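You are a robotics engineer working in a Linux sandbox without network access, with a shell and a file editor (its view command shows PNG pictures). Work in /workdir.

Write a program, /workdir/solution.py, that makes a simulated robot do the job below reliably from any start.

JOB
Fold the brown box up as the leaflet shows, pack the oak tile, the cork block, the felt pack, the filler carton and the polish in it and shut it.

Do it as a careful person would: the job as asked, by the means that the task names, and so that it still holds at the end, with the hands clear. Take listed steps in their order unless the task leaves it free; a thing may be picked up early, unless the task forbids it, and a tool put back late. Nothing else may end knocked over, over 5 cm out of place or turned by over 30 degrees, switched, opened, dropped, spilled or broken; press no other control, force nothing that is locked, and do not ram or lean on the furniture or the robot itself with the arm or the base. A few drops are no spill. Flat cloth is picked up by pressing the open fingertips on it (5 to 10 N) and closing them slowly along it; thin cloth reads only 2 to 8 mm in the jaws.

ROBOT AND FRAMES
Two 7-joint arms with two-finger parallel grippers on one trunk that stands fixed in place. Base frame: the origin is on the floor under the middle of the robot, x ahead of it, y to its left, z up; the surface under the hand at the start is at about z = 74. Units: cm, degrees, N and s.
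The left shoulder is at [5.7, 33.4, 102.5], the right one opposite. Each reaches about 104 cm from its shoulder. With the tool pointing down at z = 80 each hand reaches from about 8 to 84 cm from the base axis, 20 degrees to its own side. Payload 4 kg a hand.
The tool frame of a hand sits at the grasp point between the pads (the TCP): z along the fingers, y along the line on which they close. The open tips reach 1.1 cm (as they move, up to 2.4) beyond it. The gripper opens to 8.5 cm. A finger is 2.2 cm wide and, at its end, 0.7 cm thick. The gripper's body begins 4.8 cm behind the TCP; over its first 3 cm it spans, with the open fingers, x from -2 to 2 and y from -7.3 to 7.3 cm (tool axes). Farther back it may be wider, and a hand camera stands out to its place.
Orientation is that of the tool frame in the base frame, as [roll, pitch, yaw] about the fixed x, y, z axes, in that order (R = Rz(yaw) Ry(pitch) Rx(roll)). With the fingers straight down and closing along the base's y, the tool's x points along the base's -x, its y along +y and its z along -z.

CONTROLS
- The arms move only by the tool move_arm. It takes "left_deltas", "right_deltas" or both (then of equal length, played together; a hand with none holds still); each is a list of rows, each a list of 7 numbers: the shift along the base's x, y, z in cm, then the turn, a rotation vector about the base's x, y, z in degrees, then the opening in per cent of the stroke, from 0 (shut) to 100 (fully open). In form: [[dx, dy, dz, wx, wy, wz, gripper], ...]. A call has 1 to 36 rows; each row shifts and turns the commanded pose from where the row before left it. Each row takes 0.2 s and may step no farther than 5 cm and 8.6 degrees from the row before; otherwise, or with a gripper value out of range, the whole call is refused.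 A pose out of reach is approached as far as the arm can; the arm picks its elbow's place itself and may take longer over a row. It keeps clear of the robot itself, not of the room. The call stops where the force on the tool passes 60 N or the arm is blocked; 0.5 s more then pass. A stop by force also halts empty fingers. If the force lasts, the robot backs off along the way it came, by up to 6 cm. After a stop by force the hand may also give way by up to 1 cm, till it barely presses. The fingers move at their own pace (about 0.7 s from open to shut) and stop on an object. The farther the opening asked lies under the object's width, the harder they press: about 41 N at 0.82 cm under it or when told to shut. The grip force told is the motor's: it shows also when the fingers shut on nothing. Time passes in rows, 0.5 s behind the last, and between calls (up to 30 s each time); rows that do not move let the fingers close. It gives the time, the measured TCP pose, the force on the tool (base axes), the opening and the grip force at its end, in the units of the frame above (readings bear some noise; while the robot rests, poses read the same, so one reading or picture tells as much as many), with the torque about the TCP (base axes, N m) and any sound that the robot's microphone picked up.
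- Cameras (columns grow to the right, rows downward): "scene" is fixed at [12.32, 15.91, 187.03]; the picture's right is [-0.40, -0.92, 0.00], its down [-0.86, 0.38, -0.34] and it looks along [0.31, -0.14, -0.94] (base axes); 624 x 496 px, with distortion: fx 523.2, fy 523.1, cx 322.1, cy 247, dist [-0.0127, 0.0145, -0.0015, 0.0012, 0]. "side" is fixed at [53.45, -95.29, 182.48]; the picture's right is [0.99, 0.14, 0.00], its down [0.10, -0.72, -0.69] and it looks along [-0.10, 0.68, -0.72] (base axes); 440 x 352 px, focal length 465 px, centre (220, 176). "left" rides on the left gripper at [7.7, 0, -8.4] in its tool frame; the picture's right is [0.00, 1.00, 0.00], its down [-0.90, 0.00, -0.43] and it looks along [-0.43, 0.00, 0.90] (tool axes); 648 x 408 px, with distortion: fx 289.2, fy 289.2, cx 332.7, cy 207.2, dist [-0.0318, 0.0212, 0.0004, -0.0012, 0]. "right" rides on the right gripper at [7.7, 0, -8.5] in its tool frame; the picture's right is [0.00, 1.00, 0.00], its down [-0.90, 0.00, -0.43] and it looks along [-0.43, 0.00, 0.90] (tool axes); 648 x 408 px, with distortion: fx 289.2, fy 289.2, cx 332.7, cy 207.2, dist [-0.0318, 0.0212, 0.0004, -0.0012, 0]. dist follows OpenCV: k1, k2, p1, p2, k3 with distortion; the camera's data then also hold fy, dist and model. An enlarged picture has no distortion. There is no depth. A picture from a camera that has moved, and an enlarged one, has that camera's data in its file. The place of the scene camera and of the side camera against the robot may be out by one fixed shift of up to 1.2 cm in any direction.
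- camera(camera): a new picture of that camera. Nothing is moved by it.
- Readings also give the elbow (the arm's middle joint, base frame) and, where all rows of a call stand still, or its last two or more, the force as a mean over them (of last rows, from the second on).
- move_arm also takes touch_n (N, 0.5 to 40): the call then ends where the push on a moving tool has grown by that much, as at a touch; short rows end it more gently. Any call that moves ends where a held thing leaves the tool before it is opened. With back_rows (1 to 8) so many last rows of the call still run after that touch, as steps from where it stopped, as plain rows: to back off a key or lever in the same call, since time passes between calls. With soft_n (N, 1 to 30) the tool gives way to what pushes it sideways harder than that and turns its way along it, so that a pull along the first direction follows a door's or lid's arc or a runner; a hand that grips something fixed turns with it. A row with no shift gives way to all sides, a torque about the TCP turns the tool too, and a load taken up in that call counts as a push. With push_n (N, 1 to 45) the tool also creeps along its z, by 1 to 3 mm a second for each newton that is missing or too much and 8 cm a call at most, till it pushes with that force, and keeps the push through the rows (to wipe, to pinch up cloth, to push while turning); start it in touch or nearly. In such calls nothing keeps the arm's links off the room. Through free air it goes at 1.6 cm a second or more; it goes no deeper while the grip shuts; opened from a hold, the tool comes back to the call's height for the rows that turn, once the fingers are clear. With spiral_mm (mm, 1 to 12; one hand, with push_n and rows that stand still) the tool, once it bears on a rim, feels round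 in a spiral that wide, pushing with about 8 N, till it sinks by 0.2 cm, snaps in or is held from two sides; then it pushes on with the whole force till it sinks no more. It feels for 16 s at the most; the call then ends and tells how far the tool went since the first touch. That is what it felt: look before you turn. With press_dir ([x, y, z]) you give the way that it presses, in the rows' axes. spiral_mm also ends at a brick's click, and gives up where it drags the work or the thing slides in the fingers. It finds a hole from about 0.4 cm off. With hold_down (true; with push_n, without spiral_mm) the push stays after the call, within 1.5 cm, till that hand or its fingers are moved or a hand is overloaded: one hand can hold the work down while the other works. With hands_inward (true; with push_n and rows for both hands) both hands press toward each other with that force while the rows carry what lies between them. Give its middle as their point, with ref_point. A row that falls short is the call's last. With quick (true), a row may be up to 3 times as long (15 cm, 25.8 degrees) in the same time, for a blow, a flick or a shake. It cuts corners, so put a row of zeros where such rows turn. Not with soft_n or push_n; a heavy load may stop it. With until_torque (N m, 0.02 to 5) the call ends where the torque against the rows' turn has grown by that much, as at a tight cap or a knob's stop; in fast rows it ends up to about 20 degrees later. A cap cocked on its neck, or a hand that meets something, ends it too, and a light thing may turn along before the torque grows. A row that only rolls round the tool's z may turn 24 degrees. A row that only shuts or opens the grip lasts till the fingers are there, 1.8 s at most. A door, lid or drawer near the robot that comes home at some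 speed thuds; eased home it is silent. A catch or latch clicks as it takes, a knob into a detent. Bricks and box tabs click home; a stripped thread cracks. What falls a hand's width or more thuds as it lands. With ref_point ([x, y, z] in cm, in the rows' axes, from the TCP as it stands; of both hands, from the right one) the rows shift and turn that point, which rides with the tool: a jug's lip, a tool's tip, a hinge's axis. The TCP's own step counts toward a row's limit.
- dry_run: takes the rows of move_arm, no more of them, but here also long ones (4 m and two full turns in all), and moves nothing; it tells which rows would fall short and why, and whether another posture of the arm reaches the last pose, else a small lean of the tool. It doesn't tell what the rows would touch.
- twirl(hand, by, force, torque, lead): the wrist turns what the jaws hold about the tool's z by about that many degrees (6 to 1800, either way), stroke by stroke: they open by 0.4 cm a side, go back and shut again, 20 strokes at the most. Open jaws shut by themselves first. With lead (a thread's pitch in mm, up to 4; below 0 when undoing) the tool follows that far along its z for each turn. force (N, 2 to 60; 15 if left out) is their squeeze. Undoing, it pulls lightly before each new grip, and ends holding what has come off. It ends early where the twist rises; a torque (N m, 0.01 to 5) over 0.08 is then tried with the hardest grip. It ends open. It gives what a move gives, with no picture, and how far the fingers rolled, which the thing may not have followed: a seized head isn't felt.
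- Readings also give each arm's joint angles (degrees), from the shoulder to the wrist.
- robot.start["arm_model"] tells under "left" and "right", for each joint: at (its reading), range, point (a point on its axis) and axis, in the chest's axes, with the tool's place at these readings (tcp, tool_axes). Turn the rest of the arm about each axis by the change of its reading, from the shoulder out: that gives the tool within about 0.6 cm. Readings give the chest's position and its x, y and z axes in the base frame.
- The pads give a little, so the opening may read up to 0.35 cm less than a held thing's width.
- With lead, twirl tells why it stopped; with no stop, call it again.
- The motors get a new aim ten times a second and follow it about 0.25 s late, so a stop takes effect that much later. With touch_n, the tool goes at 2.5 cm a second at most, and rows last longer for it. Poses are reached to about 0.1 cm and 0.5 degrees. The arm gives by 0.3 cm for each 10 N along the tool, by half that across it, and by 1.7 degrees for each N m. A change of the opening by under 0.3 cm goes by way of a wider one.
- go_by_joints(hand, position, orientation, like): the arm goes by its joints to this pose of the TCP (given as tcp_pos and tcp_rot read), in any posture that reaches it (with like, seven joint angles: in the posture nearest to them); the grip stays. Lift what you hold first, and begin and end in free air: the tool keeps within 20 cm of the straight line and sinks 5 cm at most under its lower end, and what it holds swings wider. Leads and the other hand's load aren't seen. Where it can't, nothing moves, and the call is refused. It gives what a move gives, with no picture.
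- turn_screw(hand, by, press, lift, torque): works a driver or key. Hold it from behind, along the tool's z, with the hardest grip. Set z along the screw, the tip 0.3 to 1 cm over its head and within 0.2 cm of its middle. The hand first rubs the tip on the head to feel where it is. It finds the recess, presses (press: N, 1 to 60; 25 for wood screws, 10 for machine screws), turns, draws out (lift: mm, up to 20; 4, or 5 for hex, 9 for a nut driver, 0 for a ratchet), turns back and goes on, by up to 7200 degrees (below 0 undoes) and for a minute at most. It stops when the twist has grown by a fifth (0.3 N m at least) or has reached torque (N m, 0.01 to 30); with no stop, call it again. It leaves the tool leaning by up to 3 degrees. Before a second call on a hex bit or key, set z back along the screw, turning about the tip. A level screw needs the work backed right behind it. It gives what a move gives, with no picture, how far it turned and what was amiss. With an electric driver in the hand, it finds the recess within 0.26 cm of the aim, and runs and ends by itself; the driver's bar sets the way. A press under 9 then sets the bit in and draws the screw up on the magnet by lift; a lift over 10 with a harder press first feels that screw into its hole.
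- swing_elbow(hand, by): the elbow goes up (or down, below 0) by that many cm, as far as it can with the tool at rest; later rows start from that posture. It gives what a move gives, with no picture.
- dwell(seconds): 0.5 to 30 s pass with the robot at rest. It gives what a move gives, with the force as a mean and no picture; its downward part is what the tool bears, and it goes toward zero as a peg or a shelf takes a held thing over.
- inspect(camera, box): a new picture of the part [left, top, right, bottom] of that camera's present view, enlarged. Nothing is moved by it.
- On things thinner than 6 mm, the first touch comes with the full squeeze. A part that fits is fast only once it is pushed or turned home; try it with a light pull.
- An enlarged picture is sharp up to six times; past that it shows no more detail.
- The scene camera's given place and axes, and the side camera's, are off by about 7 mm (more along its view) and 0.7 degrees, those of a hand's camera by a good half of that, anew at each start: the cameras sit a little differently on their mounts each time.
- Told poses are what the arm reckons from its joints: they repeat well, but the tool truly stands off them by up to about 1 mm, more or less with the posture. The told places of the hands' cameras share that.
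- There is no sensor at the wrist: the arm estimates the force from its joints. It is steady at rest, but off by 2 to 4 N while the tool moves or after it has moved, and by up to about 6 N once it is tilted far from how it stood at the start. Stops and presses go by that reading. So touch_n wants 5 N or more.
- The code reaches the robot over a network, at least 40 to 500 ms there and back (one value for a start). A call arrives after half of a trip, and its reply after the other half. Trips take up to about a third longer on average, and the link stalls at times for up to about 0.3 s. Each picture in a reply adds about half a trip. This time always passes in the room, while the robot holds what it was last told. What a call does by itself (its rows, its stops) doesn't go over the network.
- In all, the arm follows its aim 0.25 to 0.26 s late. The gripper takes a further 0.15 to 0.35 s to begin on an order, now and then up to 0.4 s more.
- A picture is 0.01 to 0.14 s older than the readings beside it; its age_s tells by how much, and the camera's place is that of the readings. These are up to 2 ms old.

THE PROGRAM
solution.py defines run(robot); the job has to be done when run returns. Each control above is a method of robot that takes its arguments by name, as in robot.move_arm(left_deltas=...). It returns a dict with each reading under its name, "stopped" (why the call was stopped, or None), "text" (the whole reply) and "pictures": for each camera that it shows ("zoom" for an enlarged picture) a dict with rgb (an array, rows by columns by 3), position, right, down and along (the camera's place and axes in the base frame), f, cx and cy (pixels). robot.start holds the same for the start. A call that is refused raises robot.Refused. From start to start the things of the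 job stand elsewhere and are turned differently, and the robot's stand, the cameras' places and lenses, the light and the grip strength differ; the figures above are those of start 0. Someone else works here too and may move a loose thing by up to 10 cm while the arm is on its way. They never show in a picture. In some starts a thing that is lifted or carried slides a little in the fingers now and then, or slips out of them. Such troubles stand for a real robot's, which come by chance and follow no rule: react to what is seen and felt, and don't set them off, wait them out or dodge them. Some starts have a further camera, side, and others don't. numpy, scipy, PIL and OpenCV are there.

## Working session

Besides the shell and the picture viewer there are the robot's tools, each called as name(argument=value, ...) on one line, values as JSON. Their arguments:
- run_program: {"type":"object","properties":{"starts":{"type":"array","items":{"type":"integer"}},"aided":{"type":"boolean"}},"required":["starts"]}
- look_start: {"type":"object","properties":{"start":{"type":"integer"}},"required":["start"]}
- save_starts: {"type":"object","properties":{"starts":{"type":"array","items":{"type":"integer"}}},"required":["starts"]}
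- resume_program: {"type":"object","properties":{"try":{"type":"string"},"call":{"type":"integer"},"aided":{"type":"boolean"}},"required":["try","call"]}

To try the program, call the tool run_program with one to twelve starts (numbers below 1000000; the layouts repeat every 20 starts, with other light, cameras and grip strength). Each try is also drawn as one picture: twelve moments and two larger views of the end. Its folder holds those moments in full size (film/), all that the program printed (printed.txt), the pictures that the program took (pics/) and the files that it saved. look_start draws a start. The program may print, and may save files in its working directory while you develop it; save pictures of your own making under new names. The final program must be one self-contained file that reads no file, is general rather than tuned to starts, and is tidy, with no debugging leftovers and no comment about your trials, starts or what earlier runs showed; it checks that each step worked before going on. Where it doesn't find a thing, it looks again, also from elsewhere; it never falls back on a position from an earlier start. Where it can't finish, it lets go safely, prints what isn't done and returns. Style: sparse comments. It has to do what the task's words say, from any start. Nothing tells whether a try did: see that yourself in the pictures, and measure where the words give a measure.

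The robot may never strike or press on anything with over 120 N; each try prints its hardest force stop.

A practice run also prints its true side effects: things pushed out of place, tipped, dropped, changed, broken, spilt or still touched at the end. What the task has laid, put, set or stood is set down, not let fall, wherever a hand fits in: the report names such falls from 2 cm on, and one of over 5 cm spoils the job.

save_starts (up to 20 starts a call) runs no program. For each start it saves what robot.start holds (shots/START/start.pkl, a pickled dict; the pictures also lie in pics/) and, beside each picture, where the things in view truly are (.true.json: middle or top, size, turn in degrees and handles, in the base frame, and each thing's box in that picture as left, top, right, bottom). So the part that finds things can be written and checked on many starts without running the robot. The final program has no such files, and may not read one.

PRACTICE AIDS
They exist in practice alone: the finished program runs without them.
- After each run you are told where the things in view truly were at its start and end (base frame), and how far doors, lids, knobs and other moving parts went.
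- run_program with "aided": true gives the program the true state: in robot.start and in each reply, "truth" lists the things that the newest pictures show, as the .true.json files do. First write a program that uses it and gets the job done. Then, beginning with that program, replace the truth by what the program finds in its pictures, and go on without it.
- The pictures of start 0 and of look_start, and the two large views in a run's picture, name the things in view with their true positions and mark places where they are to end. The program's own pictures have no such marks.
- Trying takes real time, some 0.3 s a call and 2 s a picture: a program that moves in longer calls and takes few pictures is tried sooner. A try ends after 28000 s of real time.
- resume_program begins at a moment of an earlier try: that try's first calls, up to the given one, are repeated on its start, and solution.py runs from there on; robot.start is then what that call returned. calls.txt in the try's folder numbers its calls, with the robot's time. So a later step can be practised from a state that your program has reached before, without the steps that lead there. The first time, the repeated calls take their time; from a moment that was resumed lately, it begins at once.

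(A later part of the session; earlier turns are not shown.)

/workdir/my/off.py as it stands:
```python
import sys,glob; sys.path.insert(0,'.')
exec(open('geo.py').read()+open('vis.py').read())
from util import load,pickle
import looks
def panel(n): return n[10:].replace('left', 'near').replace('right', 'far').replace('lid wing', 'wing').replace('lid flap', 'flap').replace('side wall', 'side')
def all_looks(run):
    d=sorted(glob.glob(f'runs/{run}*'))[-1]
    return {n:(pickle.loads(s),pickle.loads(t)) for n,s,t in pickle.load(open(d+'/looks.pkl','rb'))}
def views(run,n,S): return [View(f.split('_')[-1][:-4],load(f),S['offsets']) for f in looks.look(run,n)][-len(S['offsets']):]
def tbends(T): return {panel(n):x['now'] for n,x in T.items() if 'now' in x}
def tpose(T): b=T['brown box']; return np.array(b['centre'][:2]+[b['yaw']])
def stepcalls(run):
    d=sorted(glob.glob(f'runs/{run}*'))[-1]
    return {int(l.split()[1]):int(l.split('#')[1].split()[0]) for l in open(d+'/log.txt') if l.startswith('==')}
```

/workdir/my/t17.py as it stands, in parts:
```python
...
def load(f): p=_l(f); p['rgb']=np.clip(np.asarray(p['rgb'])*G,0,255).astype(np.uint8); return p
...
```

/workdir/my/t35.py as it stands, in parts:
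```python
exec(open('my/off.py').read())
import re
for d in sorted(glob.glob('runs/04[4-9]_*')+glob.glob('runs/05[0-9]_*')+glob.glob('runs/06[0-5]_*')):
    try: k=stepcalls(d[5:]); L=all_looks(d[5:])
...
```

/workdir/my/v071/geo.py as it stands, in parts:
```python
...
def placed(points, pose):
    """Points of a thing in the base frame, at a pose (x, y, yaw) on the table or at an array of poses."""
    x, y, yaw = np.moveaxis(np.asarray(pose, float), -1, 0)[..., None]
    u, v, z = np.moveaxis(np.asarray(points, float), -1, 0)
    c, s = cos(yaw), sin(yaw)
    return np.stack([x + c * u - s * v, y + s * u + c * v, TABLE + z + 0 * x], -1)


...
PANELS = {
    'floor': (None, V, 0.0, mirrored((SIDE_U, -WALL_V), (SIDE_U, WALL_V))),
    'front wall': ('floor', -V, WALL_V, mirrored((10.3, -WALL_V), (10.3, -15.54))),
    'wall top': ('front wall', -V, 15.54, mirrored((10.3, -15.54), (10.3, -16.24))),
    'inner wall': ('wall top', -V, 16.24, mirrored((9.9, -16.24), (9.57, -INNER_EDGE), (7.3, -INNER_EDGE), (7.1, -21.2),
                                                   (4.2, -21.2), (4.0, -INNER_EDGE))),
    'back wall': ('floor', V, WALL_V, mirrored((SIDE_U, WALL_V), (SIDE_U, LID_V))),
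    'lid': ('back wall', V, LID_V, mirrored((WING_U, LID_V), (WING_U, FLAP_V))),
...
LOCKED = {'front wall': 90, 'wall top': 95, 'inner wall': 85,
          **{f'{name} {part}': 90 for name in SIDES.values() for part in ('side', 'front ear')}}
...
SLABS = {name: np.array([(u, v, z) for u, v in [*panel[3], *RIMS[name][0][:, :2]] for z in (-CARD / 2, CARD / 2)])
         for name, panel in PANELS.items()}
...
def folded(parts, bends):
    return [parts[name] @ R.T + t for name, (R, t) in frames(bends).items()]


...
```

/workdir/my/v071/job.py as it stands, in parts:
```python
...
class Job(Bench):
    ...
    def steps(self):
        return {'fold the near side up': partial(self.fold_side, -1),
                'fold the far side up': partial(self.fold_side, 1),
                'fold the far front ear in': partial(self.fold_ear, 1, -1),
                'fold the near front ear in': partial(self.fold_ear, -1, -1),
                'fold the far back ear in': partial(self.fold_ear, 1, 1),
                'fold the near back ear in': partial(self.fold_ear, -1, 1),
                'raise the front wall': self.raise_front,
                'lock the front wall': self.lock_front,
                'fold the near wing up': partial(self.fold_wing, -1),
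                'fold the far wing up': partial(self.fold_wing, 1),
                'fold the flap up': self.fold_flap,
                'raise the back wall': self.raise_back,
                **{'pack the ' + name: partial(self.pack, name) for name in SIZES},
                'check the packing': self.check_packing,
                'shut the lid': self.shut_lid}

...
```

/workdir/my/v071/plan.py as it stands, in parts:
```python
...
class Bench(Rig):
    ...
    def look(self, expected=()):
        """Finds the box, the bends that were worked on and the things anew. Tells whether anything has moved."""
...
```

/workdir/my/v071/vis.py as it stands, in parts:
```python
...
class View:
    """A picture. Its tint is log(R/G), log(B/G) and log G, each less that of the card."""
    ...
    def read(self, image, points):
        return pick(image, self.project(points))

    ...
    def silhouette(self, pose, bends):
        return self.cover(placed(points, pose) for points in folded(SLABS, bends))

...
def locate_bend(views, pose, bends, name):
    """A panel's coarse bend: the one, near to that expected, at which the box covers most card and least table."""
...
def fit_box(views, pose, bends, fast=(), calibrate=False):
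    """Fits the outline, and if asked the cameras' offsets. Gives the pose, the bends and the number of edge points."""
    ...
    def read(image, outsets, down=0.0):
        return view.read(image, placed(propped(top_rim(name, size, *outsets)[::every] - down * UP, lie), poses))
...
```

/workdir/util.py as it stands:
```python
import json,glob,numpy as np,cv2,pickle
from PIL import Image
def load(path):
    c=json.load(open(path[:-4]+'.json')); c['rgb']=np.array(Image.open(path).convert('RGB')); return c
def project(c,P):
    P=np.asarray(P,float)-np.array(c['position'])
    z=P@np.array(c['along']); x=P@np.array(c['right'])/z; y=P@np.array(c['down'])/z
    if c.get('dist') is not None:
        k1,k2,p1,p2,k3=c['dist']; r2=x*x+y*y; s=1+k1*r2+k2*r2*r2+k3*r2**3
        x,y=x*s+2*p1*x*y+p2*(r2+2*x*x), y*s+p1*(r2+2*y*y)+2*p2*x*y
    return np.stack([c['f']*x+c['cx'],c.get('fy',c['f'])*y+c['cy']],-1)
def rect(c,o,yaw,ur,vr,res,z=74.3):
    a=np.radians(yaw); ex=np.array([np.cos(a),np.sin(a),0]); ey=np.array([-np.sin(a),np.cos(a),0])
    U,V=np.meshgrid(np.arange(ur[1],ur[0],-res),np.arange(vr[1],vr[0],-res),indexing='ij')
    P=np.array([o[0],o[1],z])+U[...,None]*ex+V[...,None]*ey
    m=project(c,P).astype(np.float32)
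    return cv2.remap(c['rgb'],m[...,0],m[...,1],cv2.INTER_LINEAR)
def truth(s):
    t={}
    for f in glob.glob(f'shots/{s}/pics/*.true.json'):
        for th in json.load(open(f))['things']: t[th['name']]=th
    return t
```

View /workdir/my/m.png

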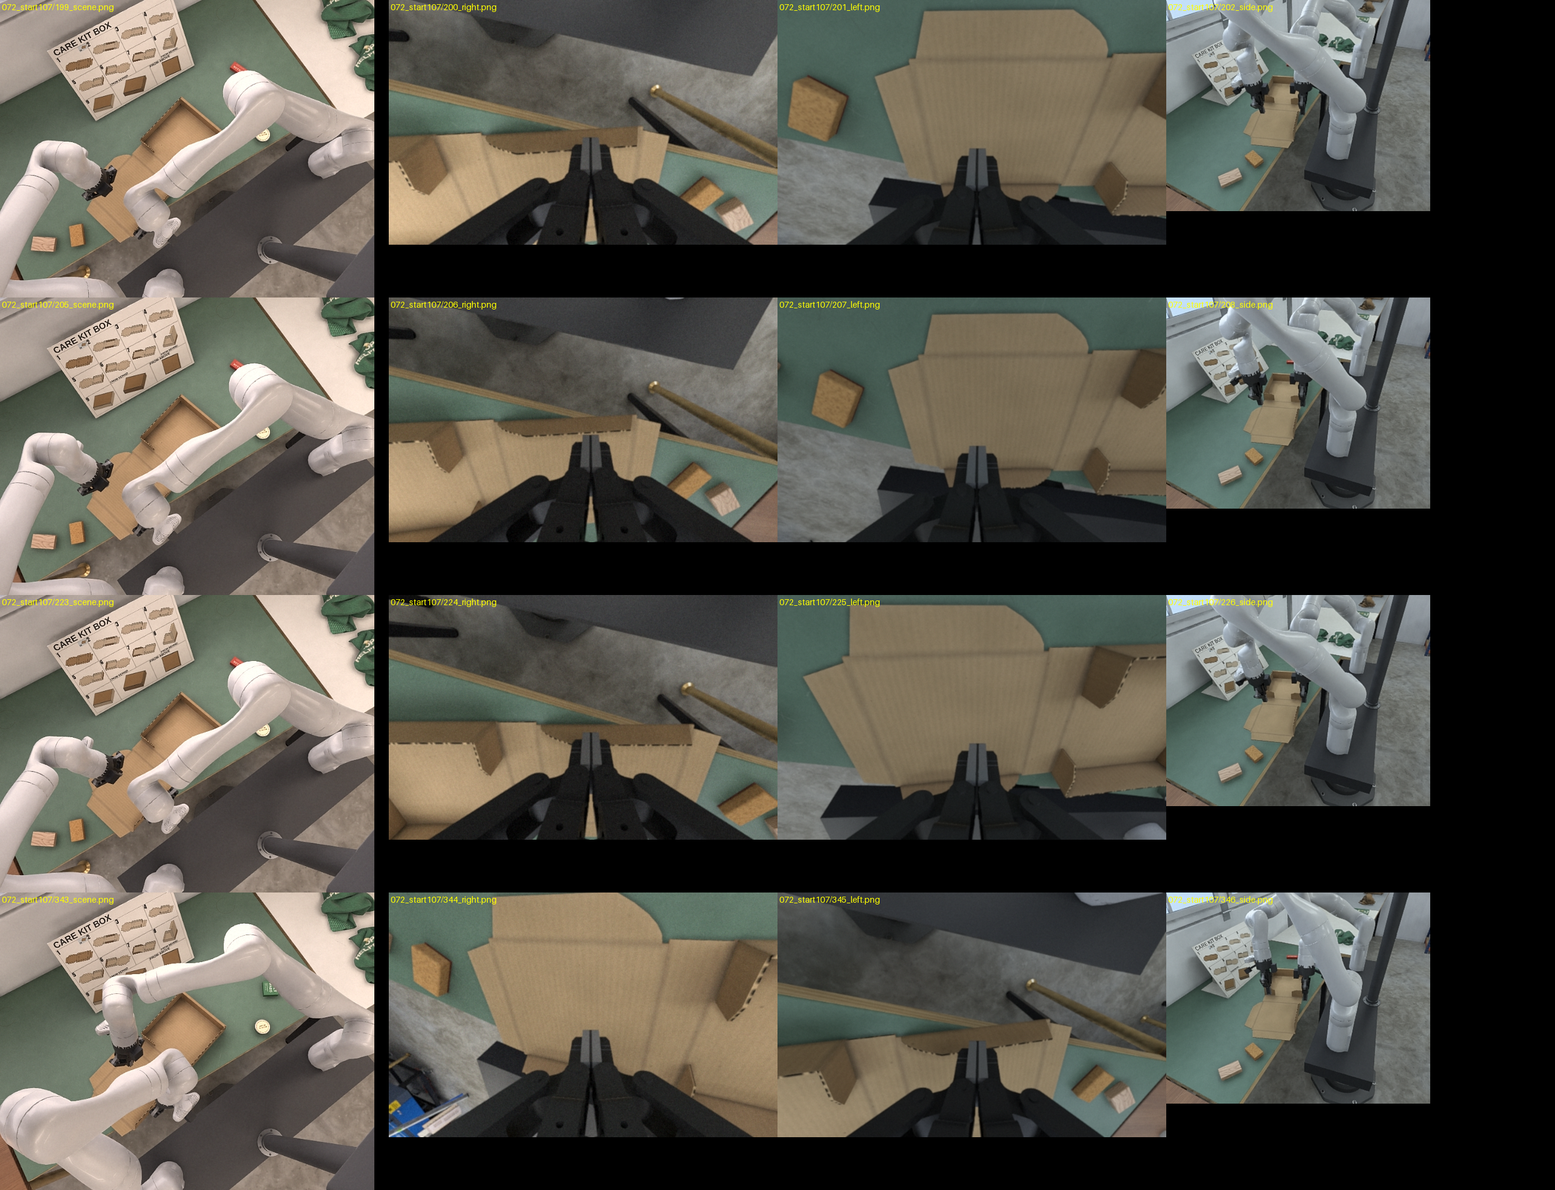

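```bash
cd /workdir && cat > my/t36.py <<'E'
# area profiles per view and pixel class, for every checked bend (and the look before it) -> my/prof_N.pkl
exec(open('my/off.py').read())
import os
STEP={1:{'near side':90},2:{'far side':90},3:{'far front ear':90},4:{'near front ear':90},5:{'far back ear':90},6:{'near back ear':90},
 7:{'front wall':51,'wall top':53},8:{'front wall':90},9:{'near wing':94},10:{'far wing':94},11:{'flap':51},12:{'back wall':30},19:{'lid':90}}
def profile(vs,pose,bends,name):
    middle = placed(folded(SLABS, bends)[list(PANELS).index(name)], pose).mean(0)
    bs=np.arange(-60. if name.endswith(' ear') else 0.,115,6); out={}
    for v in vs:
        w=(np.linalg.norm(middle - v.position) / v.focal[0]) ** 2
        o=1-v.card-v.table; l=v.tint[...,2]
        cls=np.where(v.card>0,0,np.where(v.table>0,1,2+np.digitize(l,[-1.5,-1.2,-0.9,-0.3]))).astype(np.uint8)
        out[v.camera]=w*np.array([np.bincount(cls[v.silhouette(pose,{**bends,name:b})>0],minlength=7) for b in bs])
    return bs,out
R=[]
ds=[d for d in sorted(glob.glob('runs/04[4-9]_*')+glob.glob('runs/0[5-7][0-9]_*')) if os.path.exists(d+'/looks.pkl')]
for d in ds[int(sys.argv[1])::2]:
    run=d[5:]
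    if len(glob.glob(f'runs/{run}*'))>1: continue
    k=stepcalls(run); L=all_looks(run); ns=sorted(L)
    for s,exp in STEP.items():
        if s not in k: continue
        mine=[n for n in ns if k[s]<n<=k.get(s+1,9999)]
        for n in {mine[0],mine[-1]} if mine else ():
            S,T=L[n]; tb=tbends(T)
            try: vs=views(run,n,S)
            except Exception: continue
            if not vs: continue
            for name in exp:
                if name in tb: R.append((run,n,s,name,exp[name],tb[name],n==mine[-1],*profile(vs,S['pose'],{**S['bends'],**exp} if n==mine[-1] else S['bends'],name)))
pickle.dump(R,open(f'my/prof_{sys.argv[1]}.pkl','wb')); print(len(R))
E
time (python3 my/t36.py 0 & python3 my/t36.py 1; wait)
```

```text
652
658
real	2m25.796s
user	4m31.181s
sys	0m2.214s
```

```bash
cd /workdir && for d in runs/061_start100[0136] runs/059_start67 runs/045_start7; do echo $d; awk '/^== 9/,/^== 10/' $d/log.txt | cut -c1-150; done | head -70; cat rig.py | sed -n 95,232p
```

```text
runs/061_start1000
== 9 fold the near wing up #135 t303
 plan r c10 [-15.6,22.5,7]A(-180;-0,-14) sw32 r9.0 + l c1 [4.5,24.5,9]A(90;8,-0) sw32 r9.0 gap4.0
 #136 t315 travel l:[4.5,24.5,9] F[-1,-1,-1] r:[-15.6,22.5,6.9] F[1,1,1] Fs=90 
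 elbow right 71->32.0 q[37,74,-75,55,74,74,70]
 look #141 err[0.1,0.1,-0.4] no-fel
 #142 t324 hold_down l:[4.5,24.5,1.2] F[-1,1,-1] r:[-15.5,23.2,1] F[1,1,2] 
 #143 t326 hold_down l:[4.4,24.5,0.2] F[7,2,36] r:[-15.6,23.2,0.1] F[1,-0,7] 
 #144 t328 lift_edge r:[-14.9,23.3,0.1] F[-18,1,6] 
 #145 t331 lift_edge r:[-13.7,23.1,3] F[-17,3,9] box[0.2,-0.1,0.4,0] Nw=45 
 #146 t335 fold_panel r:[-8,23.2,1.5] F[-1,3,7] Nw=156 
 #148 t344 fold_panel r:[-12.7,23.1,3.2] F[1,2,1] Nw=93 
 #149 t346 rise l:[4.5,24.4,9] F[-1,-0,-1] r:[-12.7,23,9] F[0,2,0] 
 MOVED #152 err[0.1,0.1,0] no-fel
== 10 fold the far wing up #152 t346
runs/061_start1001
== 9 fold the near wing up #133 t308
 plan l c1 [-15.6,27,7]A(-180;-0,7) sw32 r9.0 + r c1 [4.5,25,9]A(0;-0,-8) sw32 r9.0 gap4.7
 #134 t316 travel l:[-15.6,27,7] F[1,-1,-1] r:[4.5,25,8.9] F[0,-0,-2] 
 look #137 err[-0.1,0,-0.6] cor[0.2,-0.5,-0.5] no-fel
 #138 t320 hold_down r:[4.6,25,1.2] F[1,0,-0] l:[-15.6,26.3,0.8] F[1,-2,-0] 
 #139 t322 hold_down r:[4.5,25,0.2] F[7,-1,30] l:[-15.6,26.3,0] F[-1,-1,6] 
 #140 t324 lift_edge l:[-14.8,26.2,0] F[-19,-1,7] 
 #141 t328 lift_edge l:[-13.7,26.3,2.9] F[-18,-4,7] box[0.1,-0,-0.4,0] Nw=45 
 #142 t331 fold_panel l:[-7.9,26.3,1.6] F[1,-1,5] Nw=154 
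 #144 t341 fold_panel l:[-12.9,26.2,3.2] F[2,-2,-2] Nw=92 
 #145 t342 rise l:[-12.9,26.2,9] F[1,-2,-1] r:[4.5,25,9] F[1,-0,-3] box[0.1,-0,0.6,0] 
 look #148 err[-0.1,0,-0.6] Nw=96/92 cor[0.3,-0.5,0.9] no-fel
== 10 fold the far wing up #148 t342
runs/061_start1003
== 9 fold the near wing up #136 t343
 plan r c6 [-15.6,27,7]A(-180;-0,-7) sw32 r9.0 + l c3 [4.5,29,9]A(90;8,8) sw32 r9.0 gap4.0
 #137 t356 travel l:[4.5,29,9.1] F[1,1,1] r:[-15.7,27,7.1] F[-1,-1,-1] box[-0,0.1,-0,0] 
 elbow right 72->32.0 q[35,74,-76,56,71,82,72]
 look #142 err[0,0,0.1] no-oak no-pol
 #143 t366 hold_down l:[4.5,28.9,1.4] F[1,1,2] r:[-15.6,27.7,0.9] F[-1,-3,0] 
 #144 t368 hold_down l:[4.4,29,0.4] F[6,2,35] r:[-15.6,27.7,0] F[0,-3,9] 
 #145 t371 lift_edge r:[-14.9,27.9,0] F[-18,-1,7] 
 #146 t374 lift_edge r:[-13.8,27.6,2.7] F[-19,-3,8] box[0.4,-0.2,0.9,0] Nw=40 
 #147 t378 fold_panel r:[-7.9,27.8,1.6] F[0,-0,7] Nw=155 
 #149 t388 fold_panel r:[-12.8,27.7,3.1] F[-0,-2,1] Nw=93 
 #150 t390 rise l:[4.4,28.9,9.1] F[0,2,-1] r:[-12.9,27.7,9] F[0,-4,-0] 
 look #153 err[-0,-0,-0] no-oak no-pol
== 10 fold the far wing up #153 t390
runs/061_start1006
== 9 fold the near wing up #156 t359
 plan r c12 [-15.6,22.5,7]A(-180;-0,-14) sw32 r9.0 + l c0 [4.5,24.5,9]A(90;-0,-0) sw32 r9.0 gap3.2
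 #157 t370 travel l:[4.5,24.5,8.9] F[-0,-3,-0] r:[-15.5,22.6,7] F[-0,-1,1] box[-0,-0,0,0] 
 elbow right 73->32.0 q[34,75,-76,54,71,74,86]
 look #162 err[-0,0.1,-0.2] cor[-0.5,-0.6,-0.9] fel[0.2,-0,-7.9]
 #163 t379 hold_down l:[4.6,24.4,0.9] F[-1,-3,1] r:[-15.6,23.2,1] F[-0,-1,1] box[0,-0.1,0.2,0] 
 #164 t381 hold_down l:[4.5,24.5,0.2] F[4,-1,40] r:[-15.6,23.3,0] F[0,-1,5] 
 #165 t383 lift_edge r:[-14.9,23.3,0] F[-19,0,5] 
 #166 t387 lift_edge r:[-13.5,23.2,3] F[-18,1,8] box[0.2,-0.1,0.2,0] Nw=47 
 #167 t390 fold_panel r:[-7.9,23.1,1.7] F[-2,-1,6] Nw=153 
 #169 t400 fold_panel r:[-12.9,23.1,3.3] F[0,-0,1] Nw=92 
 #170 t402 rise l:[4.5,24.4,8.9] F[-0,-2,0] r:[-12.9,23.1,9] F[-1,-1,0] 
 look #173 err[-0,-0,0.3] cor[-0.4,-0.5,-0.9] fel[0.2,-0,-7.9]
== 10 fold the far wing up #173 t402
runs/059_start67
== 9 fold the near wing up #138 t292
 plan r c5 [-15.6,27,7]A(-180;-0,-0) sw32 r9.0 + l c3 [4.5,29,9]A(-90;8,8) sw32 r9.0 gap3.2
 #139 t302 travel l:[4.5,28.8,8.9] F[0,-0,2] r:[-15.5,27.1,7] F[-0,0,0] box[0.1,-0.1,0.2,0] Fs=90 
 elbow right 70->32.0 q[47,71,-77,70,68,84,78]
 look #144 err[-0.1,0,-0.3] wt=95/86 iw=85/93 Nbe=90/94 cor[-0.3,-0.5,1.7] no-pol
 #145 t309 hold_down l:[4.4,28.8,1.2] F[-0,1,2] r:[-15.6,27,0.8] F[-0,-0,1] 
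 #146 t311 hold_down l:[4.5,28.9,0.4] F[8,1,41] r:[-15.6,27,-0.4] F[-0,0,1] 
 #147 t313 lift_edge r:[-14.7,26.9,0.1] F[-17,-0,1] 
 #148 t316 lift_edge r:[-13.7,26.9,2.8] F[-20,-1,8] Nw=43 
 #149 t319 fold_panel r:[-7.8,27,1.5] F[-1,0,7] Nw=157 

class Rig:
    """Both hands, moved by the point of their shut finger tips in the frame of the box."""

    def __init__(self, robot):
        self.robot = robot
        self.last = robot.start
        self.arm = {hand: Arm(hand, robot.start) for hand in HANDS}
        self.aim = {hand: self.measured(hand) for hand in HANDS}
        self.opening = dict.fromkeys(HANDS, STROKE)
        self.pose = np.array([52.0, -5.0, 0.0])
        self.clicks = 0

    @property
    def axes(self):
        return turn(self.pose[2] * UP)

    def to_base(self, p):
        return at_height(self.pose, TABLE) + np.asarray(p, float) @ self.axes.T

    def to_box(self, p):
        return (p - at_height(self.pose, TABLE)) @ self.axes

    def reading(self, hand, name):
        return np.array(self.last[f'{hand}_{name}'], float)

    def measured(self, hand):
        return self.reading(hand, 'tcp_pos'), Rot.from_euler('xyz', self.reading(hand, 'tcp_rot'), degrees=True).as_matrix()

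    def limb(self, hand):
        """The elbow, the wrist and the finger tips in the base frame."""
        p, R = self.measured(hand)
        return self.reading(hand, 'elbow'), p + (TIP - TIP_TO_WRIST) * R[:, 2], p + TIP * R[:, 2]

    def tip(self, hand):
        return self.to_box(self.limb(hand)[2])

    def aimed(self, hand):
        p, R = self.aim[hand]
        return self.to_box(p + TIP * R[:, 2])

    def att(self, hand):
        return self.axes.T @ self.aim[hand][1]

    def swivel(self, hand):
        return self.arm[hand].swivel(*self.limb(hand)[:2])

    def force(self, hand):
        return self.reading(hand, 'wrist_force') @ self.axes

    def give(self, hand):
        return self.axes.T @ self.arm[hand].compliance(*self.limb(hand)) @ self.axes

    def grips(self, hand):
        return self.reading(hand, 'gripper_force') > 6 and self.reading(hand, 'width') > 0.12

    def posture(self, hand, tip, A, opening, swivel):
        return self.arm[hand].posture(self.to_base(tip), self.axes @ A, opening, swivel)

    def call(self, control, **arguments):
        try:
            reply = getattr(self.robot, control)(**arguments)
        except self.robot.Refused as refusal:
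            raise Trouble(f'{control} was refused: {refusal}') from refusal
        self.clicks += str(reply.get('heard')).count('click')
        if 'left_tcp_pos' in reply:
            self.last = reply
        return reply

    def move(self, ways, step=3.0, rest=0, **options):
        """Runs each hand through its waypoints (tip, attitude, opening), of which the last two may be left out.

        Tells whether a touch has ended the move.
        """
        rows = {hand: [] for hand in ways}
        now = {hand: (*self.aim[hand], self.opening[hand]) for hand in ways}
        for i in range(max(map(len, ways.values())) + rest):
            legs, count = {}, 1
            for hand, way in ways.items():
                point = way[min(i, len(way) - 1)]
                tip, A, opening = ((point if isinstance(point, tuple) else (point,)) + (None, None))[:3]
                p0, R0, opening0 = now[hand]
                R = R0 if A is None else self.axes @ A
                opening = opening0 if opening is None else float(np.clip(opening, 0, STROKE))
                now[hand] = self.to_base(tip) - TIP * R[:, 2], R, opening
                shift, spin = now[hand][0] - p0, rotvec(R @ R0.T)
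                count = max(count, int(np.ceil(max(np.linalg.norm(shift) / step, np.linalg.norm(spin) / 8.4))))
                legs[hand] = np.append(shift, spin)
            for hand in ways:
                rows[hand] += [(legs[hand] / count).round(6).tolist() + [100 * now[hand][2] / STROKE]] * count
        for k in range(0, max(map(len, rows.values())), 36):
            part = {hand: rows[hand][k:k + 36] for hand in ways}
            reply = self.call('move_arm', **{hand + '_deltas': part[hand] for hand in ways}, **options)
            self.opening.update({hand: part[hand][-1][6] * STROKE / 100 for hand in ways})
            if reply['stopped'] or any('out of reach' in key for key in reply):
                self.aim.update({hand: self.measured(hand) for hand in (HANDS if reply['stopped'] else ways)})
                if 'left the tool' in str(reply['stopped']):
                    raise Slip('it has slipped from the fingers')
                if reply['stopped'] and 'touch_n' in options:
                    return True
                raise Trouble(reply['stopped'] or 'a place is out of reach')
        self.aim.update({hand: now[hand][:2] for hand in ways})
        return False

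    def persist(self, ways, **options):
        """Moves with card between the fingers, and goes on where the robot takes the card's giving way for a lost grip."""
        ends = {hand: ways.get(hand, [(self.aimed(hand), self.att(hand))])[-1:] for hand in HANDS}
        for ways in (ways, ends, ends):
            with suppress(Slip):
                return self.move(ways, **options)

    def wait_until(self, moment):
        if moment - self.last['time_s'] > 0.5:
            self.call('dwell', seconds=moment - self.last['time_s'])

    def go_by_joints(self, hand, tip, A, swivel):
        R = self.axes @ A
        p = self.to_base(tip) - TIP * R[:, 2]
        self.call('go_by_joints', hand=hand, position=p.tolist(), like=self.posture(hand, tip, A, 0, swivel)[0].tolist(),
                  orientation=Rot.from_matrix(R).as_euler('xyz', degrees=True).tolist())
        self.aim[hand] = p, R

    def set_elbow(self, hand, swivel):
        """Swings the elbow round in stages, so that the tool hardly leaves its place."""
        now = self.swivel(hand)
        if abs(swivel - now) > 12:
            for stage in np.linspace(now, swivel, int(abs(swivel - now) / 32) + 2)[1:]:
                self.go_by_joints(hand, self.aimed(hand), self.att(hand), stage)

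    def unwind(self, hand):
        """Takes the arm to a high posture with all its joints far from their limits."""
        ahead = self.to_box(self.arm[hand].shoulder + [40, 0, 2])
        self.go_by_joints(hand, ahead, self.axes.T @ attitude(-90 * OUTWARD[hand]), 0)

    def rise(self, hands=HANDS, height=CRUISE):
        low = [hand for hand in hands if self.aimed(hand)[2] < height - 0.5]
        if low:
            self.move({hand: [self.tip(hand), at_height(self.tip(hand), height)] for hand in low}, step=4.0)
```

```bash
cd /workdir && cat > my/t37.py <<'E'
exec(open('my/t36.py').read().split('R=[]')[0])
R=[]
run='072_start107'; S={'offsets':{c:np.zeros(6) for c in ('scene','right','left','side')}}
flat=dict.fromkeys(PANELS,0.)
pose=fit_box(views(run,7,S)+views(run,14,S),np.array([42.2,1.1,11.]),flat,calibrate=True)[0]; print(pose,{k:v.round(1) for k,v in S['offsets'].items()})
B={**flat,**LOCKED,'near back ear':92,'far back ear':92}
for n in (168,180,186,203,226,250,273,296,321):
    vs=views(run,n,S); t=0 if n==168 else 94
    pose,b,c=fit_box(vs,np.array([41.6,.8,12.]),{**B,'near wing':t},set(LOCKED)); print(n,pose.round(1),round(b['near wing']),c,locate_bend(vs,pose,{**B,'near wing':94},'near wing'))
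    R.append((run,n,9,'near wing',94,t,n!=168,*profile(vs,pose,B,'near wing')))
pickle.dump(R,open('my/prof_2.pkl','wb'))
for r in (R[0],R[1],R[3],R[-1]):
    print(r[:2])
    for c,a in r[-1].items(): print('  ',c,'flat-up',(a[0]-a[16]).round(),' 60-up',(a[10]-a[16]).round())
E
python3 my/t37.py
cat > my/t38.py <<'E'
import pickle,numpy as np,sys
R=sum((pickle.load(open(f'my/prof_{i}.pkl','rb')) for i in range(3)),[])
SL={1:15,2:15,3:28,4:28,5:28,6:28,7:11,8:10,9:14,10:14,11:20,12:15,19:8}
def ev(wh,ws,show=0):
    bad=[];M={}
    for run,n,s,name,exp,t,last,bs,P in R:
        sc=sum(a@np.array(wh if c in('left','right') else ws)*(1 if c in('left','right') else .4) for c,a in P.items())-np.minimum(.3*abs(bs-exp),3)
        ok=t>=exp-SL[s]; good=bs>=exp-SL[s]-3
        if abs(t-(exp-SL[s]))<4: continue
        m=(sc[good].max()-sc[~good].max())*(1 if ok else -1)
        M.setdefault((s,name,ok),[]).append((round(m,1),run,n,int(t),int(bs[sc.argmax()])))
    return M
V={'now':([1,-1,0,0,0,0,0],[1,-1,0,0,0,0,0]),
 'h.5':([1,-1,0,0,-.5,-.5,0],[1,-1,0,0,0,0,0]),
 'h1':([1,-1,0,0,-1,-1,0],[1,-1,0,0,0,0,0]),
 'h1w':([1,-1,0,-.5,-1,-1,-.5],[1,-1,0,0,0,0,0]),
 't2':([1,-2,0,0,0,0,0],[1,-2,0,0,0,0,0]),
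 't2h1':([1,-2,0,0,-1,-1,-.5],[1,-2,0,0,0,0,0]),
 'all.3':([1,-1]+[-.3]*5,[1,-1]+[-.3]*5)}
E={k:ev(*v) for k,v in V.items()}
print(' '*32,*[f'{k:>12}' for k in V])
for key in sorted(E['now']):
    print(f'{str(key):28}{len(E["now"][key]):4}',*[f'{sum(x[0]<=0 for x in e[key]):4}/{min(e[key])[0]:7}' for e in E.values()])
for k in sys.argv[1:]:
    for key in sorted(E[k]):
        if key[0] in(1,9,11): print(k,key,sorted(E[k][key])[:5])
E
python3 my/t38.py now
```

```text
[42.18005464  1.0820529  11.38519262] {'scene': array([-0.,  0.,  0.,  0., -0.,  0.]), 'right': array([-0.2,  0.5,  0.3, -0.3, -0.2, -0.2]), 'left': array([-0.1, -0.2,  0.6,  0.1, -0.2, -0.1]), 'side': array([ 0.4,  0.2, -1. ,  0.1, -0.2,  0. ])}
168 [41.9  1.  11.4] 0 262 0.0
180 [41.9  1.  11.4] 94 241 6.0
186 [41.8  1.  11.3] 94 277 12.0
203 [41.8  1.  11.5] 94 294 6.0
226 [41.8  1.  11.6] 94 227 6.0
250 [41.7  1.  11.7] 94 321 0.0
273 [41.7  1.  11.8] 94 230 6.0
296 [41.6  1.  12. ] 94 244 6.0
321 [41.6  1.  12. ] 94 227 6.0
('072_start107', 168)
   scene flat-up [58.  0.  0.  0.  0.  0. 14.]  60-up [22.  0.  0.  0.  0.  0.  9.]
   right flat-up [53.  0.  2.  1.  1.  4.  0.]  60-up [0. 0. 0. 0. 0. 0. 0.]
   left flat-up [ -0.  -2.  -8. -20.  -0.  -0.  -0.]  60-up [ 0. -0.  4. 13.  0. -0.  0.]
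   side flat-up [47.  0.  0.  0.  0.  0.  0.]  60-up [17.  0.  0.  0.  0.  0.  0.]
('072_start107', 180)
   scene flat-up [62.  0.  1.  0.  0.  6.  2.]  60-up [26.  0.  0.  0.  0.  4.  2.]
   right flat-up [11. 13.  0.  0.  1. 40.  0.]  60-up [1. 1. 0. 0. 0. 2. 0.]
   left flat-up [ -5.   0.  -5. -19.  -0.  -0.  -0.]  60-up [ 0.  0.  4. 13.  0. -0. -0.]
   side flat-up [10.  3.  0.  1.  2. 32.  0.]  60-up [6. 3. 0. 1. 1. 8. 0.]
('072_start107', 203)
   scene flat-up [68.  0.  0.  0.  0.  0.  2.]  60-up [28.  0.  0.  0.  0.  0.  2.]
   right flat-up [10. 11.  4.  1.  1. 38.  0.]  60-up [1. 1. 0. 0. 0. 2. 0.]
   left flat-up [ -4.  -0.  -5. -22.  -0.  -0.  -0.]  60-up [-0. -0.  5. 12. -0. -0.  0.]
   side flat-up [10.  5.  0.  0.  2. 31.  0.]  60-up [6. 5. 0. 0. 1. 6. 0.]
('072_start107', 321)
   scene flat-up [69.  0.  1.  0.  0.  0.  0.]  60-up [31.  0.  0.  0.  0.  0.  0.]
   right flat-up [ -5.   0.  -5. -13.  -0.  -0.   0.]  60-up [-2.  0.  5. 12. -0. -0.  0.]
   left flat-up [10. 10.  4.  1.  1. 37.  0.]  60-up [0. 0. 0. 0. 0. 1. 0.]
   side flat-up [ 8.  4.  0.  0.  1. 35.  0.]  60-up [6. 4. 0. 0. 1. 9. 0.]
                                          now          h.5           h1          h1w           t2         t2h1        all.3
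(1, 'near side', False)       51    0/  117.1    0/  112.8    0/  108.5    0/  108.8    0/  115.5    0/  106.0    0/   97.0
(1, 'near side', True)        51    0/    0.9    0/   11.1    0/   15.5    0/   34.6    0/    2.9    0/   32.6    0/   17.9
(2, 'far side', False)        51    0/  116.1    0/  118.6    0/  121.1    0/  126.3    0/  145.1    0/  148.9    0/  131.1
(2, 'far side', True)         51    0/    8.2    0/    9.0    0/    9.7    0/   18.7    0/   19.5    0/   24.4    0/   21.4
(3, 'far front ear', False)   51    0/    0.5    0/    0.1    1/   -0.2    1/   -0.9    1/   -2.8    1/   -3.7    1/   -0.6
(3, 'far front ear', True)    51    0/    3.0    0/    3.0    0/    3.0    0/    3.0    0/    3.0    0/    3.0    0/    3.0
(4, 'near front ear', False)  51    3/   -0.4    4/   -5.7    4/   -9.4    5/  -11.2    3/   -0.5    4/   -9.8    6/   -6.5
(4, 'near front ear', True)   51    4/   -4.2    4/   -3.9    4/   -3.6    3/   -2.1    1/   -0.5    1/   -0.3    4/   -3.0
(5, 'far back ear', False)    51    1/   -1.0    1/   -1.4    1/   -1.8    3/   -2.1    2/   -2.8    2/   -2.8    2/   -2.7
(5, 'far back ear', True)     51    0/    2.9    0/    3.0    0/    3.0    0/    3.0    0/    2.9    0/    3.1    0/    3.0
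(6, 'near back ear', False)   51    4/   -0.4    5/   -0.9    5/   -1.7    5/   -2.8    5/   -0.6    5/   -2.2    5/   -2.4
(6, 'near back ear', True)    51    0/    3.0    0/    3.0    0/    3.0    0/    3.0    0/    3.0    0/    3.0    0/    3.0
(7, 'front wall', False)      54    2/  -27.0    2/  -23.2    2/  -19.5    0/    4.1    2/  -44.6    2/  -35.3    0/    2.9
(7, 'front wall', True)       50    0/   13.5    0/   13.4    0/   13.2    0/   14.6    0/   20.2    0/   19.5    0/   19.9
(7, 'wall top', False)        54    3/  -22.8    3/  -23.1    3/  -23.5    3/  -41.0    3/  -39.4    3/  -39.9    3/  -36.6
(7, 'wall top', True)         41    2/   -6.9    2/   -6.2    2/   -5.6    0/    3.7    2/   -8.4    2/   -7.4    0/    4.6
(8, 'front wall', False)      56    0/   46.7    0/   45.4    0/   44.1    0/    3.9    0/   45.8    0/   41.8    0/   15.1
(8, 'front wall', True)       54    0/    1.9    0/    3.4    0/    4.9    0/    6.1    0/    7.4    0/   10.5    0/    4.8
(9, 'near wing', False)       40    0/   50.3    0/   44.6    0/   34.5    0/   32.1    0/   50.2    0/   32.4    0/   39.3
(9, 'near wing', True)        47    8/  -24.6    8/   -8.3    8/   -8.0    1/    0.0    8/  -13.2    8/   -6.2    8/   -9.6
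(10, 'far wing', False)       39    0/   50.0    0/   47.5    0/   45.1    0/   44.1    0/   50.4    0/   45.2    0/   42.7
(10, 'far wing', True)        39    0/    2.7    0/    2.9    0/    3.0    0/    3.3    0/    3.2    0/    3.4    0/    9.7
(11, 'flap', False)           39    0/    6.0    0/    6.2    0/    6.4    0/   20.6    0/   11.9    0/   13.1    0/   16.7
(11, 'flap', True)            39    0/   15.7    0/   15.6    0/   15.6    1/   -0.3    0/   26.3    0/   26.1    0/    4.9
(12, 'back wall', False)      39    0/   51.9    0/   90.8    0/  129.8    0/  161.8    0/   94.1    0/  179.4    0/  118.7
(12, 'back wall', True)       39    0/  209.4    0/  207.0    0/  204.7    0/  185.9    0/  222.6    0/  214.1    0/  187.9
(19, 'lid', False)            32    0/  172.9    0/  176.9    0/  179.8    0/  191.6    0/  185.1    0/  204.2    0/  215.9
(19, 'lid', True)             31    0/   20.4    0/   21.1    0/   21.8    0/   27.9    0/   37.9    0/   42.5    0/   26.5
now (1, 'near side', False) [(np.float64(117.1), '059_start1005', 12, 0, 0), (np.float64(135.2), '059_start1013', 13, 0, 0), (np.float64(138.0), '059_start1002', 12, 0, 0), (np.float64(143.2), '059_start1009', 11, 0, 0), (np.float64(147.2), '061_start1017', 11, 0, 0)]
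now (1, 'near side', True) [(np.float64(0.9), '046_start17', 88, 93, 90), (np.float64(6.4), '044_start5', 50, 93, 90), (np.float64(7.0), '046_start4', 33, 93, 90), (np.float64(10.4), '044_start0', 32, 93, 90), (np.float64(11.9), '046_start14', 25, 93, 90)]
now (9, 'near wing', False) [(np.float64(50.3), '059_start64', 142, 0, 0), (np.float64(50.9), '058_start64', 142, 0, 0), (np.float64(54.2), '046_start4', 170, 0, 6), (np.float64(54.6), '059_start1005', 138, 0, 0), (np.float64(55.2), '044_start0', 169, 0, 6)]
now (9, 'near wing', True) [(np.float64(-24.6), '072_start107', 296, 94, 6), (np.float64(-23.2), '072_start107', 250, 94, 6), (np.float64(-22.3), '072_start107', 273, 94, 6), (np.float64(-21.7), '072_start107', 321, 94, 6), (np.float64(-21.3), '072_start107', 203, 94, 6)]
now (11, 'flap', False) [(np.float64(6.0), '061_start1001', 169, 0, 0), (np.float64(9.0), '044_start1', 192, 0, 6), (np.float64(46.2), '059_start1005', 168, 0, 0), (np.float64(47.1), '046_start11', 188, 0, 0), (np.float64(47.3), '059_start1011', 171, 0, 0)]
now (11, 'flap', True) [(np.float64(15.7), '044_start1', 203, 49, 48), (np.float64(17.4), '061_start1001', 179, 51, 54), (np.float64(26.7), '059_start1011', 181, 49, 48), (np.float64(28.2), '058_start1011', 178, 50, 48), (np.float64(30.3), '059_start1002', 178, 50, 48)]
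```

```bash
cd /workdir && cat > my/t39.py <<'E'
exec(open('my/off.py').read())
run='072_start107'; S={'offsets':{c:np.zeros(6) for c in ('scene','right','left','side')}}
rows=[]
for n in (7,180):
    f=[f for f in looks.look(run,n) if 'scene' in f][0]; p=load(f); v=View('scene',p,S['offsets']); print(v.card_tint)
    rows.append(np.hstack([p['rgb'][...,::-1],np.uint8(255*np.dstack([v.white,v.table,v.card]))]))
    t=v.tint+v.card_tint
    print('table',t[370:400,20:60].mean((0,1)))
cv2.imwrite('my/m.png',np.vstack(rows))
E
python3 my/t39.py; ls shots | wc -l; ls shots | tr '\n' ' '; cat my/t17.py
```

```text
[ 0.10918808 -0.10461283  5.047239  ]
table [-0.09356607 -0.14558142  4.8599777 ]
[ 0.10184479 -0.09270906  5.019568  ]
table [ 0.06117744 -0.051033    5.1441965 ]
40
0 1 10 1000 1001 1002 1003 1004 1005 1006 1007 1008 1009 1010 1011 1012 1013 1014 1015 1016 1017 1018 11 12 13 14 15 16 17 18 19 2 3 4 5 6 64 7 8 9 # t17.py srcdir glob every: regression of find_thing on saved looks
exec(open('my/off.py').read()); src=sys.argv[1]
exec(''.join(open(f'{src}/{f}.py').read() for f in('geo','vis','rig','plan')))
res={}; bad=[]
import os; G=float(os.environ.get('GAIN',1)); _l=load
def load(f): p=_l(f); p['rgb']=np.clip(np.asarray(p['rgb'])*G,0,255).astype(np.uint8); return p
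for d in sorted(glob.glob(sys.argv[2])):
    run=d[5:]; L=all_looks(run); ns=sorted(L); k13=stepcalls(run).get(13,1e9)
    for i in range(1,len(ns)-1):
        n=ns[i]
        if i%(int(sys.argv[3]) if n>k13 else 9): continue
        S,T=L[n]; S2=L[ns[i+1]][0]; g=Bench.__new__(Bench); g.__dict__.update(S); g.pose,g.bends=S2['pose'],S2['bends']; g.astray=set(); g.never_seen=set(); g.views=views(run,n,S); g.former_views=[]; g.things={k:Thing(t[0],SIZES[k],t[2]*UP) for k,t in g.things.items()}
        for name in list(g.things):
            g.find_thing(name); t=T[name]; inside=np.abs(g.to_box(t['centre'])[:2]).max()<10
            e=np.linalg.norm(g.things[name].pose[:2]-t['centre'][:2]) if name in g.in_sight else np.nan
            res.setdefault((name,bool(inside)),[]).append(e)
            if e>1.2: bad.append(f'{run[9:]}#{n}{name[:3]}{"I"*int(inside)}{e:.1f}')
for k,e in sorted(res.items()):
    e=np.array(e); print(k,len(e),'unseen',np.isnan(e).sum(),'med',np.nanmedian(e).round(2),'p95',np.nanpercentile(e,95).round(2))
print(*bad)
```

View /workdir/my/m.png

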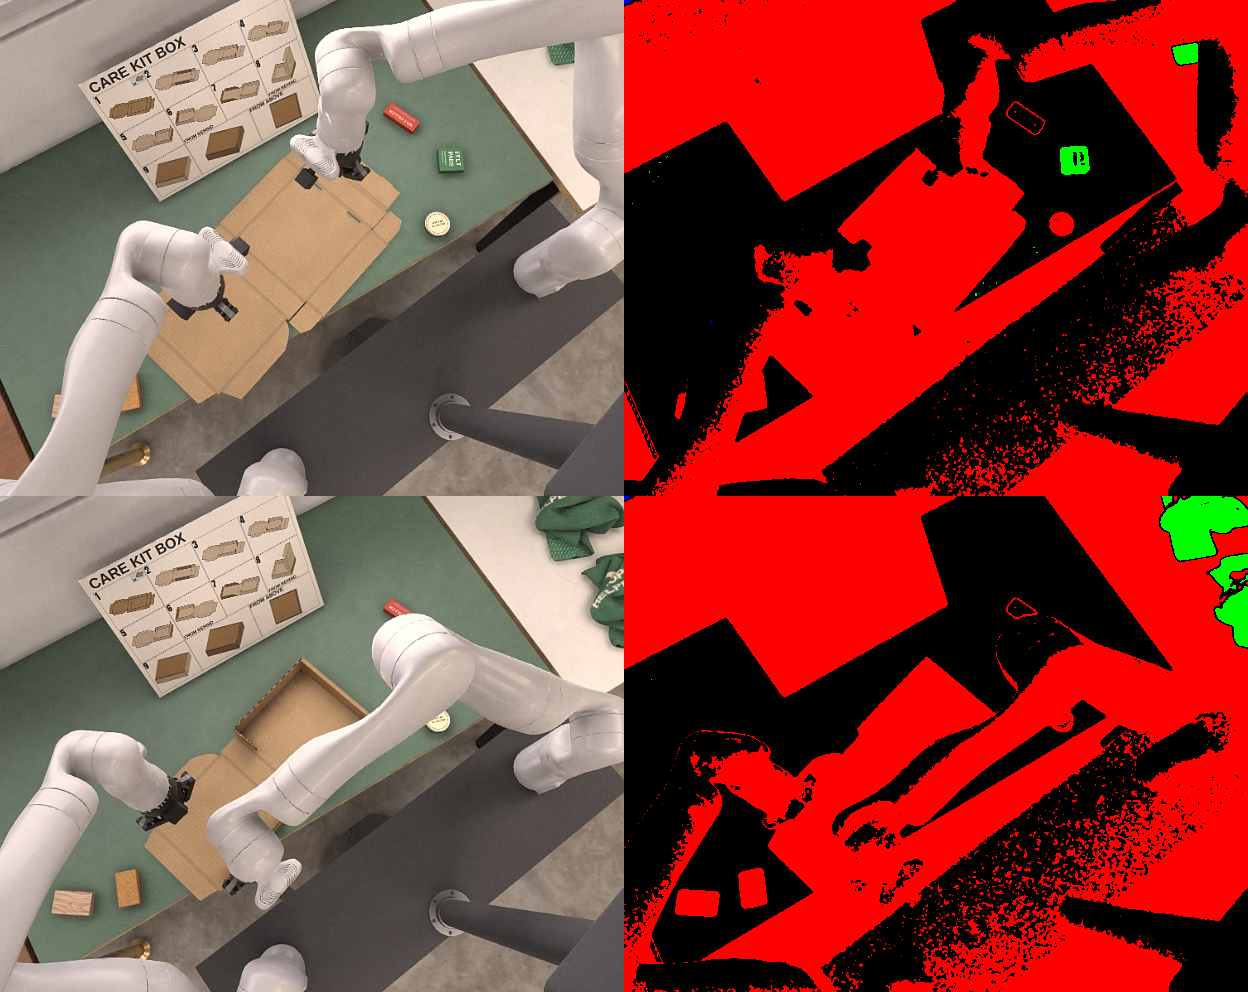

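save_starts(starts=[3000,3001,3002,3003,3004,3005,3006,3007,3008,3009,3010,3011,3012,3013,3014,3015,3016,3017,3018,3019])

```text
shots/3000: start.pkl, pics/000_scene.true.json, pics/000_right.true.json, pics/000_left.true.json, pics/000_side.true.json
shots/3001: start.pkl, pics/000_scene.true.json, pics/000_right.true.json, pics/000_left.true.json, pics/000_side.true.json
shots/3002: start.pkl, pics/000_scene.true.json, pics/000_right.true.json, pics/000_left.true.json, pics/000_side.true.json
shots/3003: start.pkl, pics/000_scene.true.json, pics/000_right.true.json, pics/000_left.true.json, pics/000_side.true.json
shots/3004: start.pkl, pics/000_scene.true.json, pics/000_right.true.json, pics/000_left.true.json, pics/000_side.true.json
shots/3005: start.pkl, pics/000_scene.true.json, pics/000_right.true.json, pics/000_left.true.json, pics/000_side.true.json
shots/3006: start.pkl, pics/000_scene.true.json, pics/000_right.true.json, pics/000_left.true.json, pics/000_side.true.json
shots/3007: start.pkl, pics/000_scene.true.json, pics/000_right.true.json, pics/000_left.true.json, pics/000_side.true.json
shots/3008: start.pkl, pics/000_scene.true.json, pics/000_right.true.json, pics/000_left.true.json, pics/000_side.true.json
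shots/3009: start.pkl, pics/000_scene.true.json, pics/000_right.true.json, pics/000_left.true.json, pics/000_side.true.json
shots/3010: start.pkl, pics/000_scene.true.json, pics/000_right.true.json, pics/000_left.true.json, pics/000_side.true.json
shots/3011: start.pkl, pics/000_scene.true.json, pics/000_right.true.json, pics/000_left.true.json, pics/000_side.true.json
shots/3012: start.pkl, pics/000_scene.true.json, pics/000_right.true.json, pics/000_left.true.json, pics/000_side.true.json
shots/3013: start.pkl, pics/000_scene.true.json, pics/000_right.true.json, pics/000_left.true.json, pics/000_side.true.json
shots/3014: start.pkl, pics/000_scene.true.json, pics/000_right.true.json, pics/000_left.true.json, pics/000_side.true.json
shots/3015: start.pkl, pics/000_scene.true.json, pics/000_right.true.json, pics/000_left.true.json, pics/000_side.true.json
shots/3016: start.pkl, pics/000_scene.true.json, pics/000_right.true.json, pics/000_left.true.json, pics/000_side.true.json
shots/3017: start.pkl, pics/000_scene.true.json, pics/000_right.true.json, pics/000_left.true.json, pics/000_side.true.json
shots/3018: start.pkl, pics/000_scene.true.json, pics/000_right.true.json, pics/000_left.true.json, pics/000_side.true.json
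shots/3019: start.pkl, pics/000_scene.true.json, pics/000_right.true.json, pics/000_left.true.json, pics/000_side.true.json
```

save_starts(starts=[3020,3021,3022,3023,3024,3025,3026,3027,3028,3029,3030,3031,3032,3033,3034,3035,3036,3037,3038,3039])

```text
shots/3020: start.pkl, pics/000_scene.true.json, pics/000_right.true.json, pics/000_left.true.json, pics/000_side.true.json
shots/3021: start.pkl, pics/000_scene.true.json, pics/000_right.true.json, pics/000_left.true.json, pics/000_side.true.json
shots/3022: start.pkl, pics/000_scene.true.json, pics/000_right.true.json, pics/000_left.true.json, pics/000_side.true.json
shots/3023: start.pkl, pics/000_scene.true.json, pics/000_right.true.json, pics/000_left.true.json, pics/000_side.true.json
shots/3024: start.pkl, pics/000_scene.true.json, pics/000_right.true.json, pics/000_left.true.json, pics/000_side.true.json
shots/3025: start.pkl, pics/000_scene.true.json, pics/000_right.true.json, pics/000_left.true.json, pics/000_side.true.json
shots/3026: start.pkl, pics/000_scene.true.json, pics/000_right.true.json, pics/000_left.true.json, pics/000_side.true.json
shots/3027: start.pkl, pics/000_scene.true.json, pics/000_right.true.json, pics/000_left.true.json, pics/000_side.true.json
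shots/3028: start.pkl, pics/000_scene.true.json, pics/000_right.true.json, pics/000_left.true.json, pics/000_side.true.json
shots/3029: start.pkl, pics/000_scene.true.json, pics/000_right.true.json, pics/000_left.true.json, pics/000_side.true.json
shots/3030: start.pkl, pics/000_scene.true.json, pics/000_right.true.json, pics/000_left.true.json, pics/000_side.true.json
shots/3031: start.pkl, pics/000_scene.true.json, pics/000_right.true.json, pics/000_left.true.json, pics/000_side.true.json
shots/3032: start.pkl, pics/000_scene.true.json, pics/000_right.true.json, pics/000_left.true.json, pics/000_side.true.json
shots/3033: start.pkl, pics/000_scene.true.json, pics/000_right.true.json, pics/000_left.true.json, pics/000_side.true.json
shots/3034: start.pkl, pics/000_scene.true.json, pics/000_right.true.json, pics/000_left.true.json, pics/000_side.true.json
shots/3035: start.pkl, pics/000_scene.true.json, pics/000_right.true.json, pics/000_left.true.json, pics/000_side.true.json
shots/3036: start.pkl, pics/000_scene.true.json, pics/000_right.true.json, pics/000_left.true.json, pics/000_side.true.json
shots/3037: start.pkl, pics/000_scene.true.json, pics/000_right.true.json, pics/000_left.true.json, pics/000_side.true.json
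shots/3038: start.pkl, pics/000_scene.true.json, pics/000_right.true.json, pics/000_left.true.json, pics/000_side.true.json
shots/3039: start.pkl, pics/000_scene.true.json, pics/000_right.true.json, pics/000_left.true.json, pics/000_side.true.json
```

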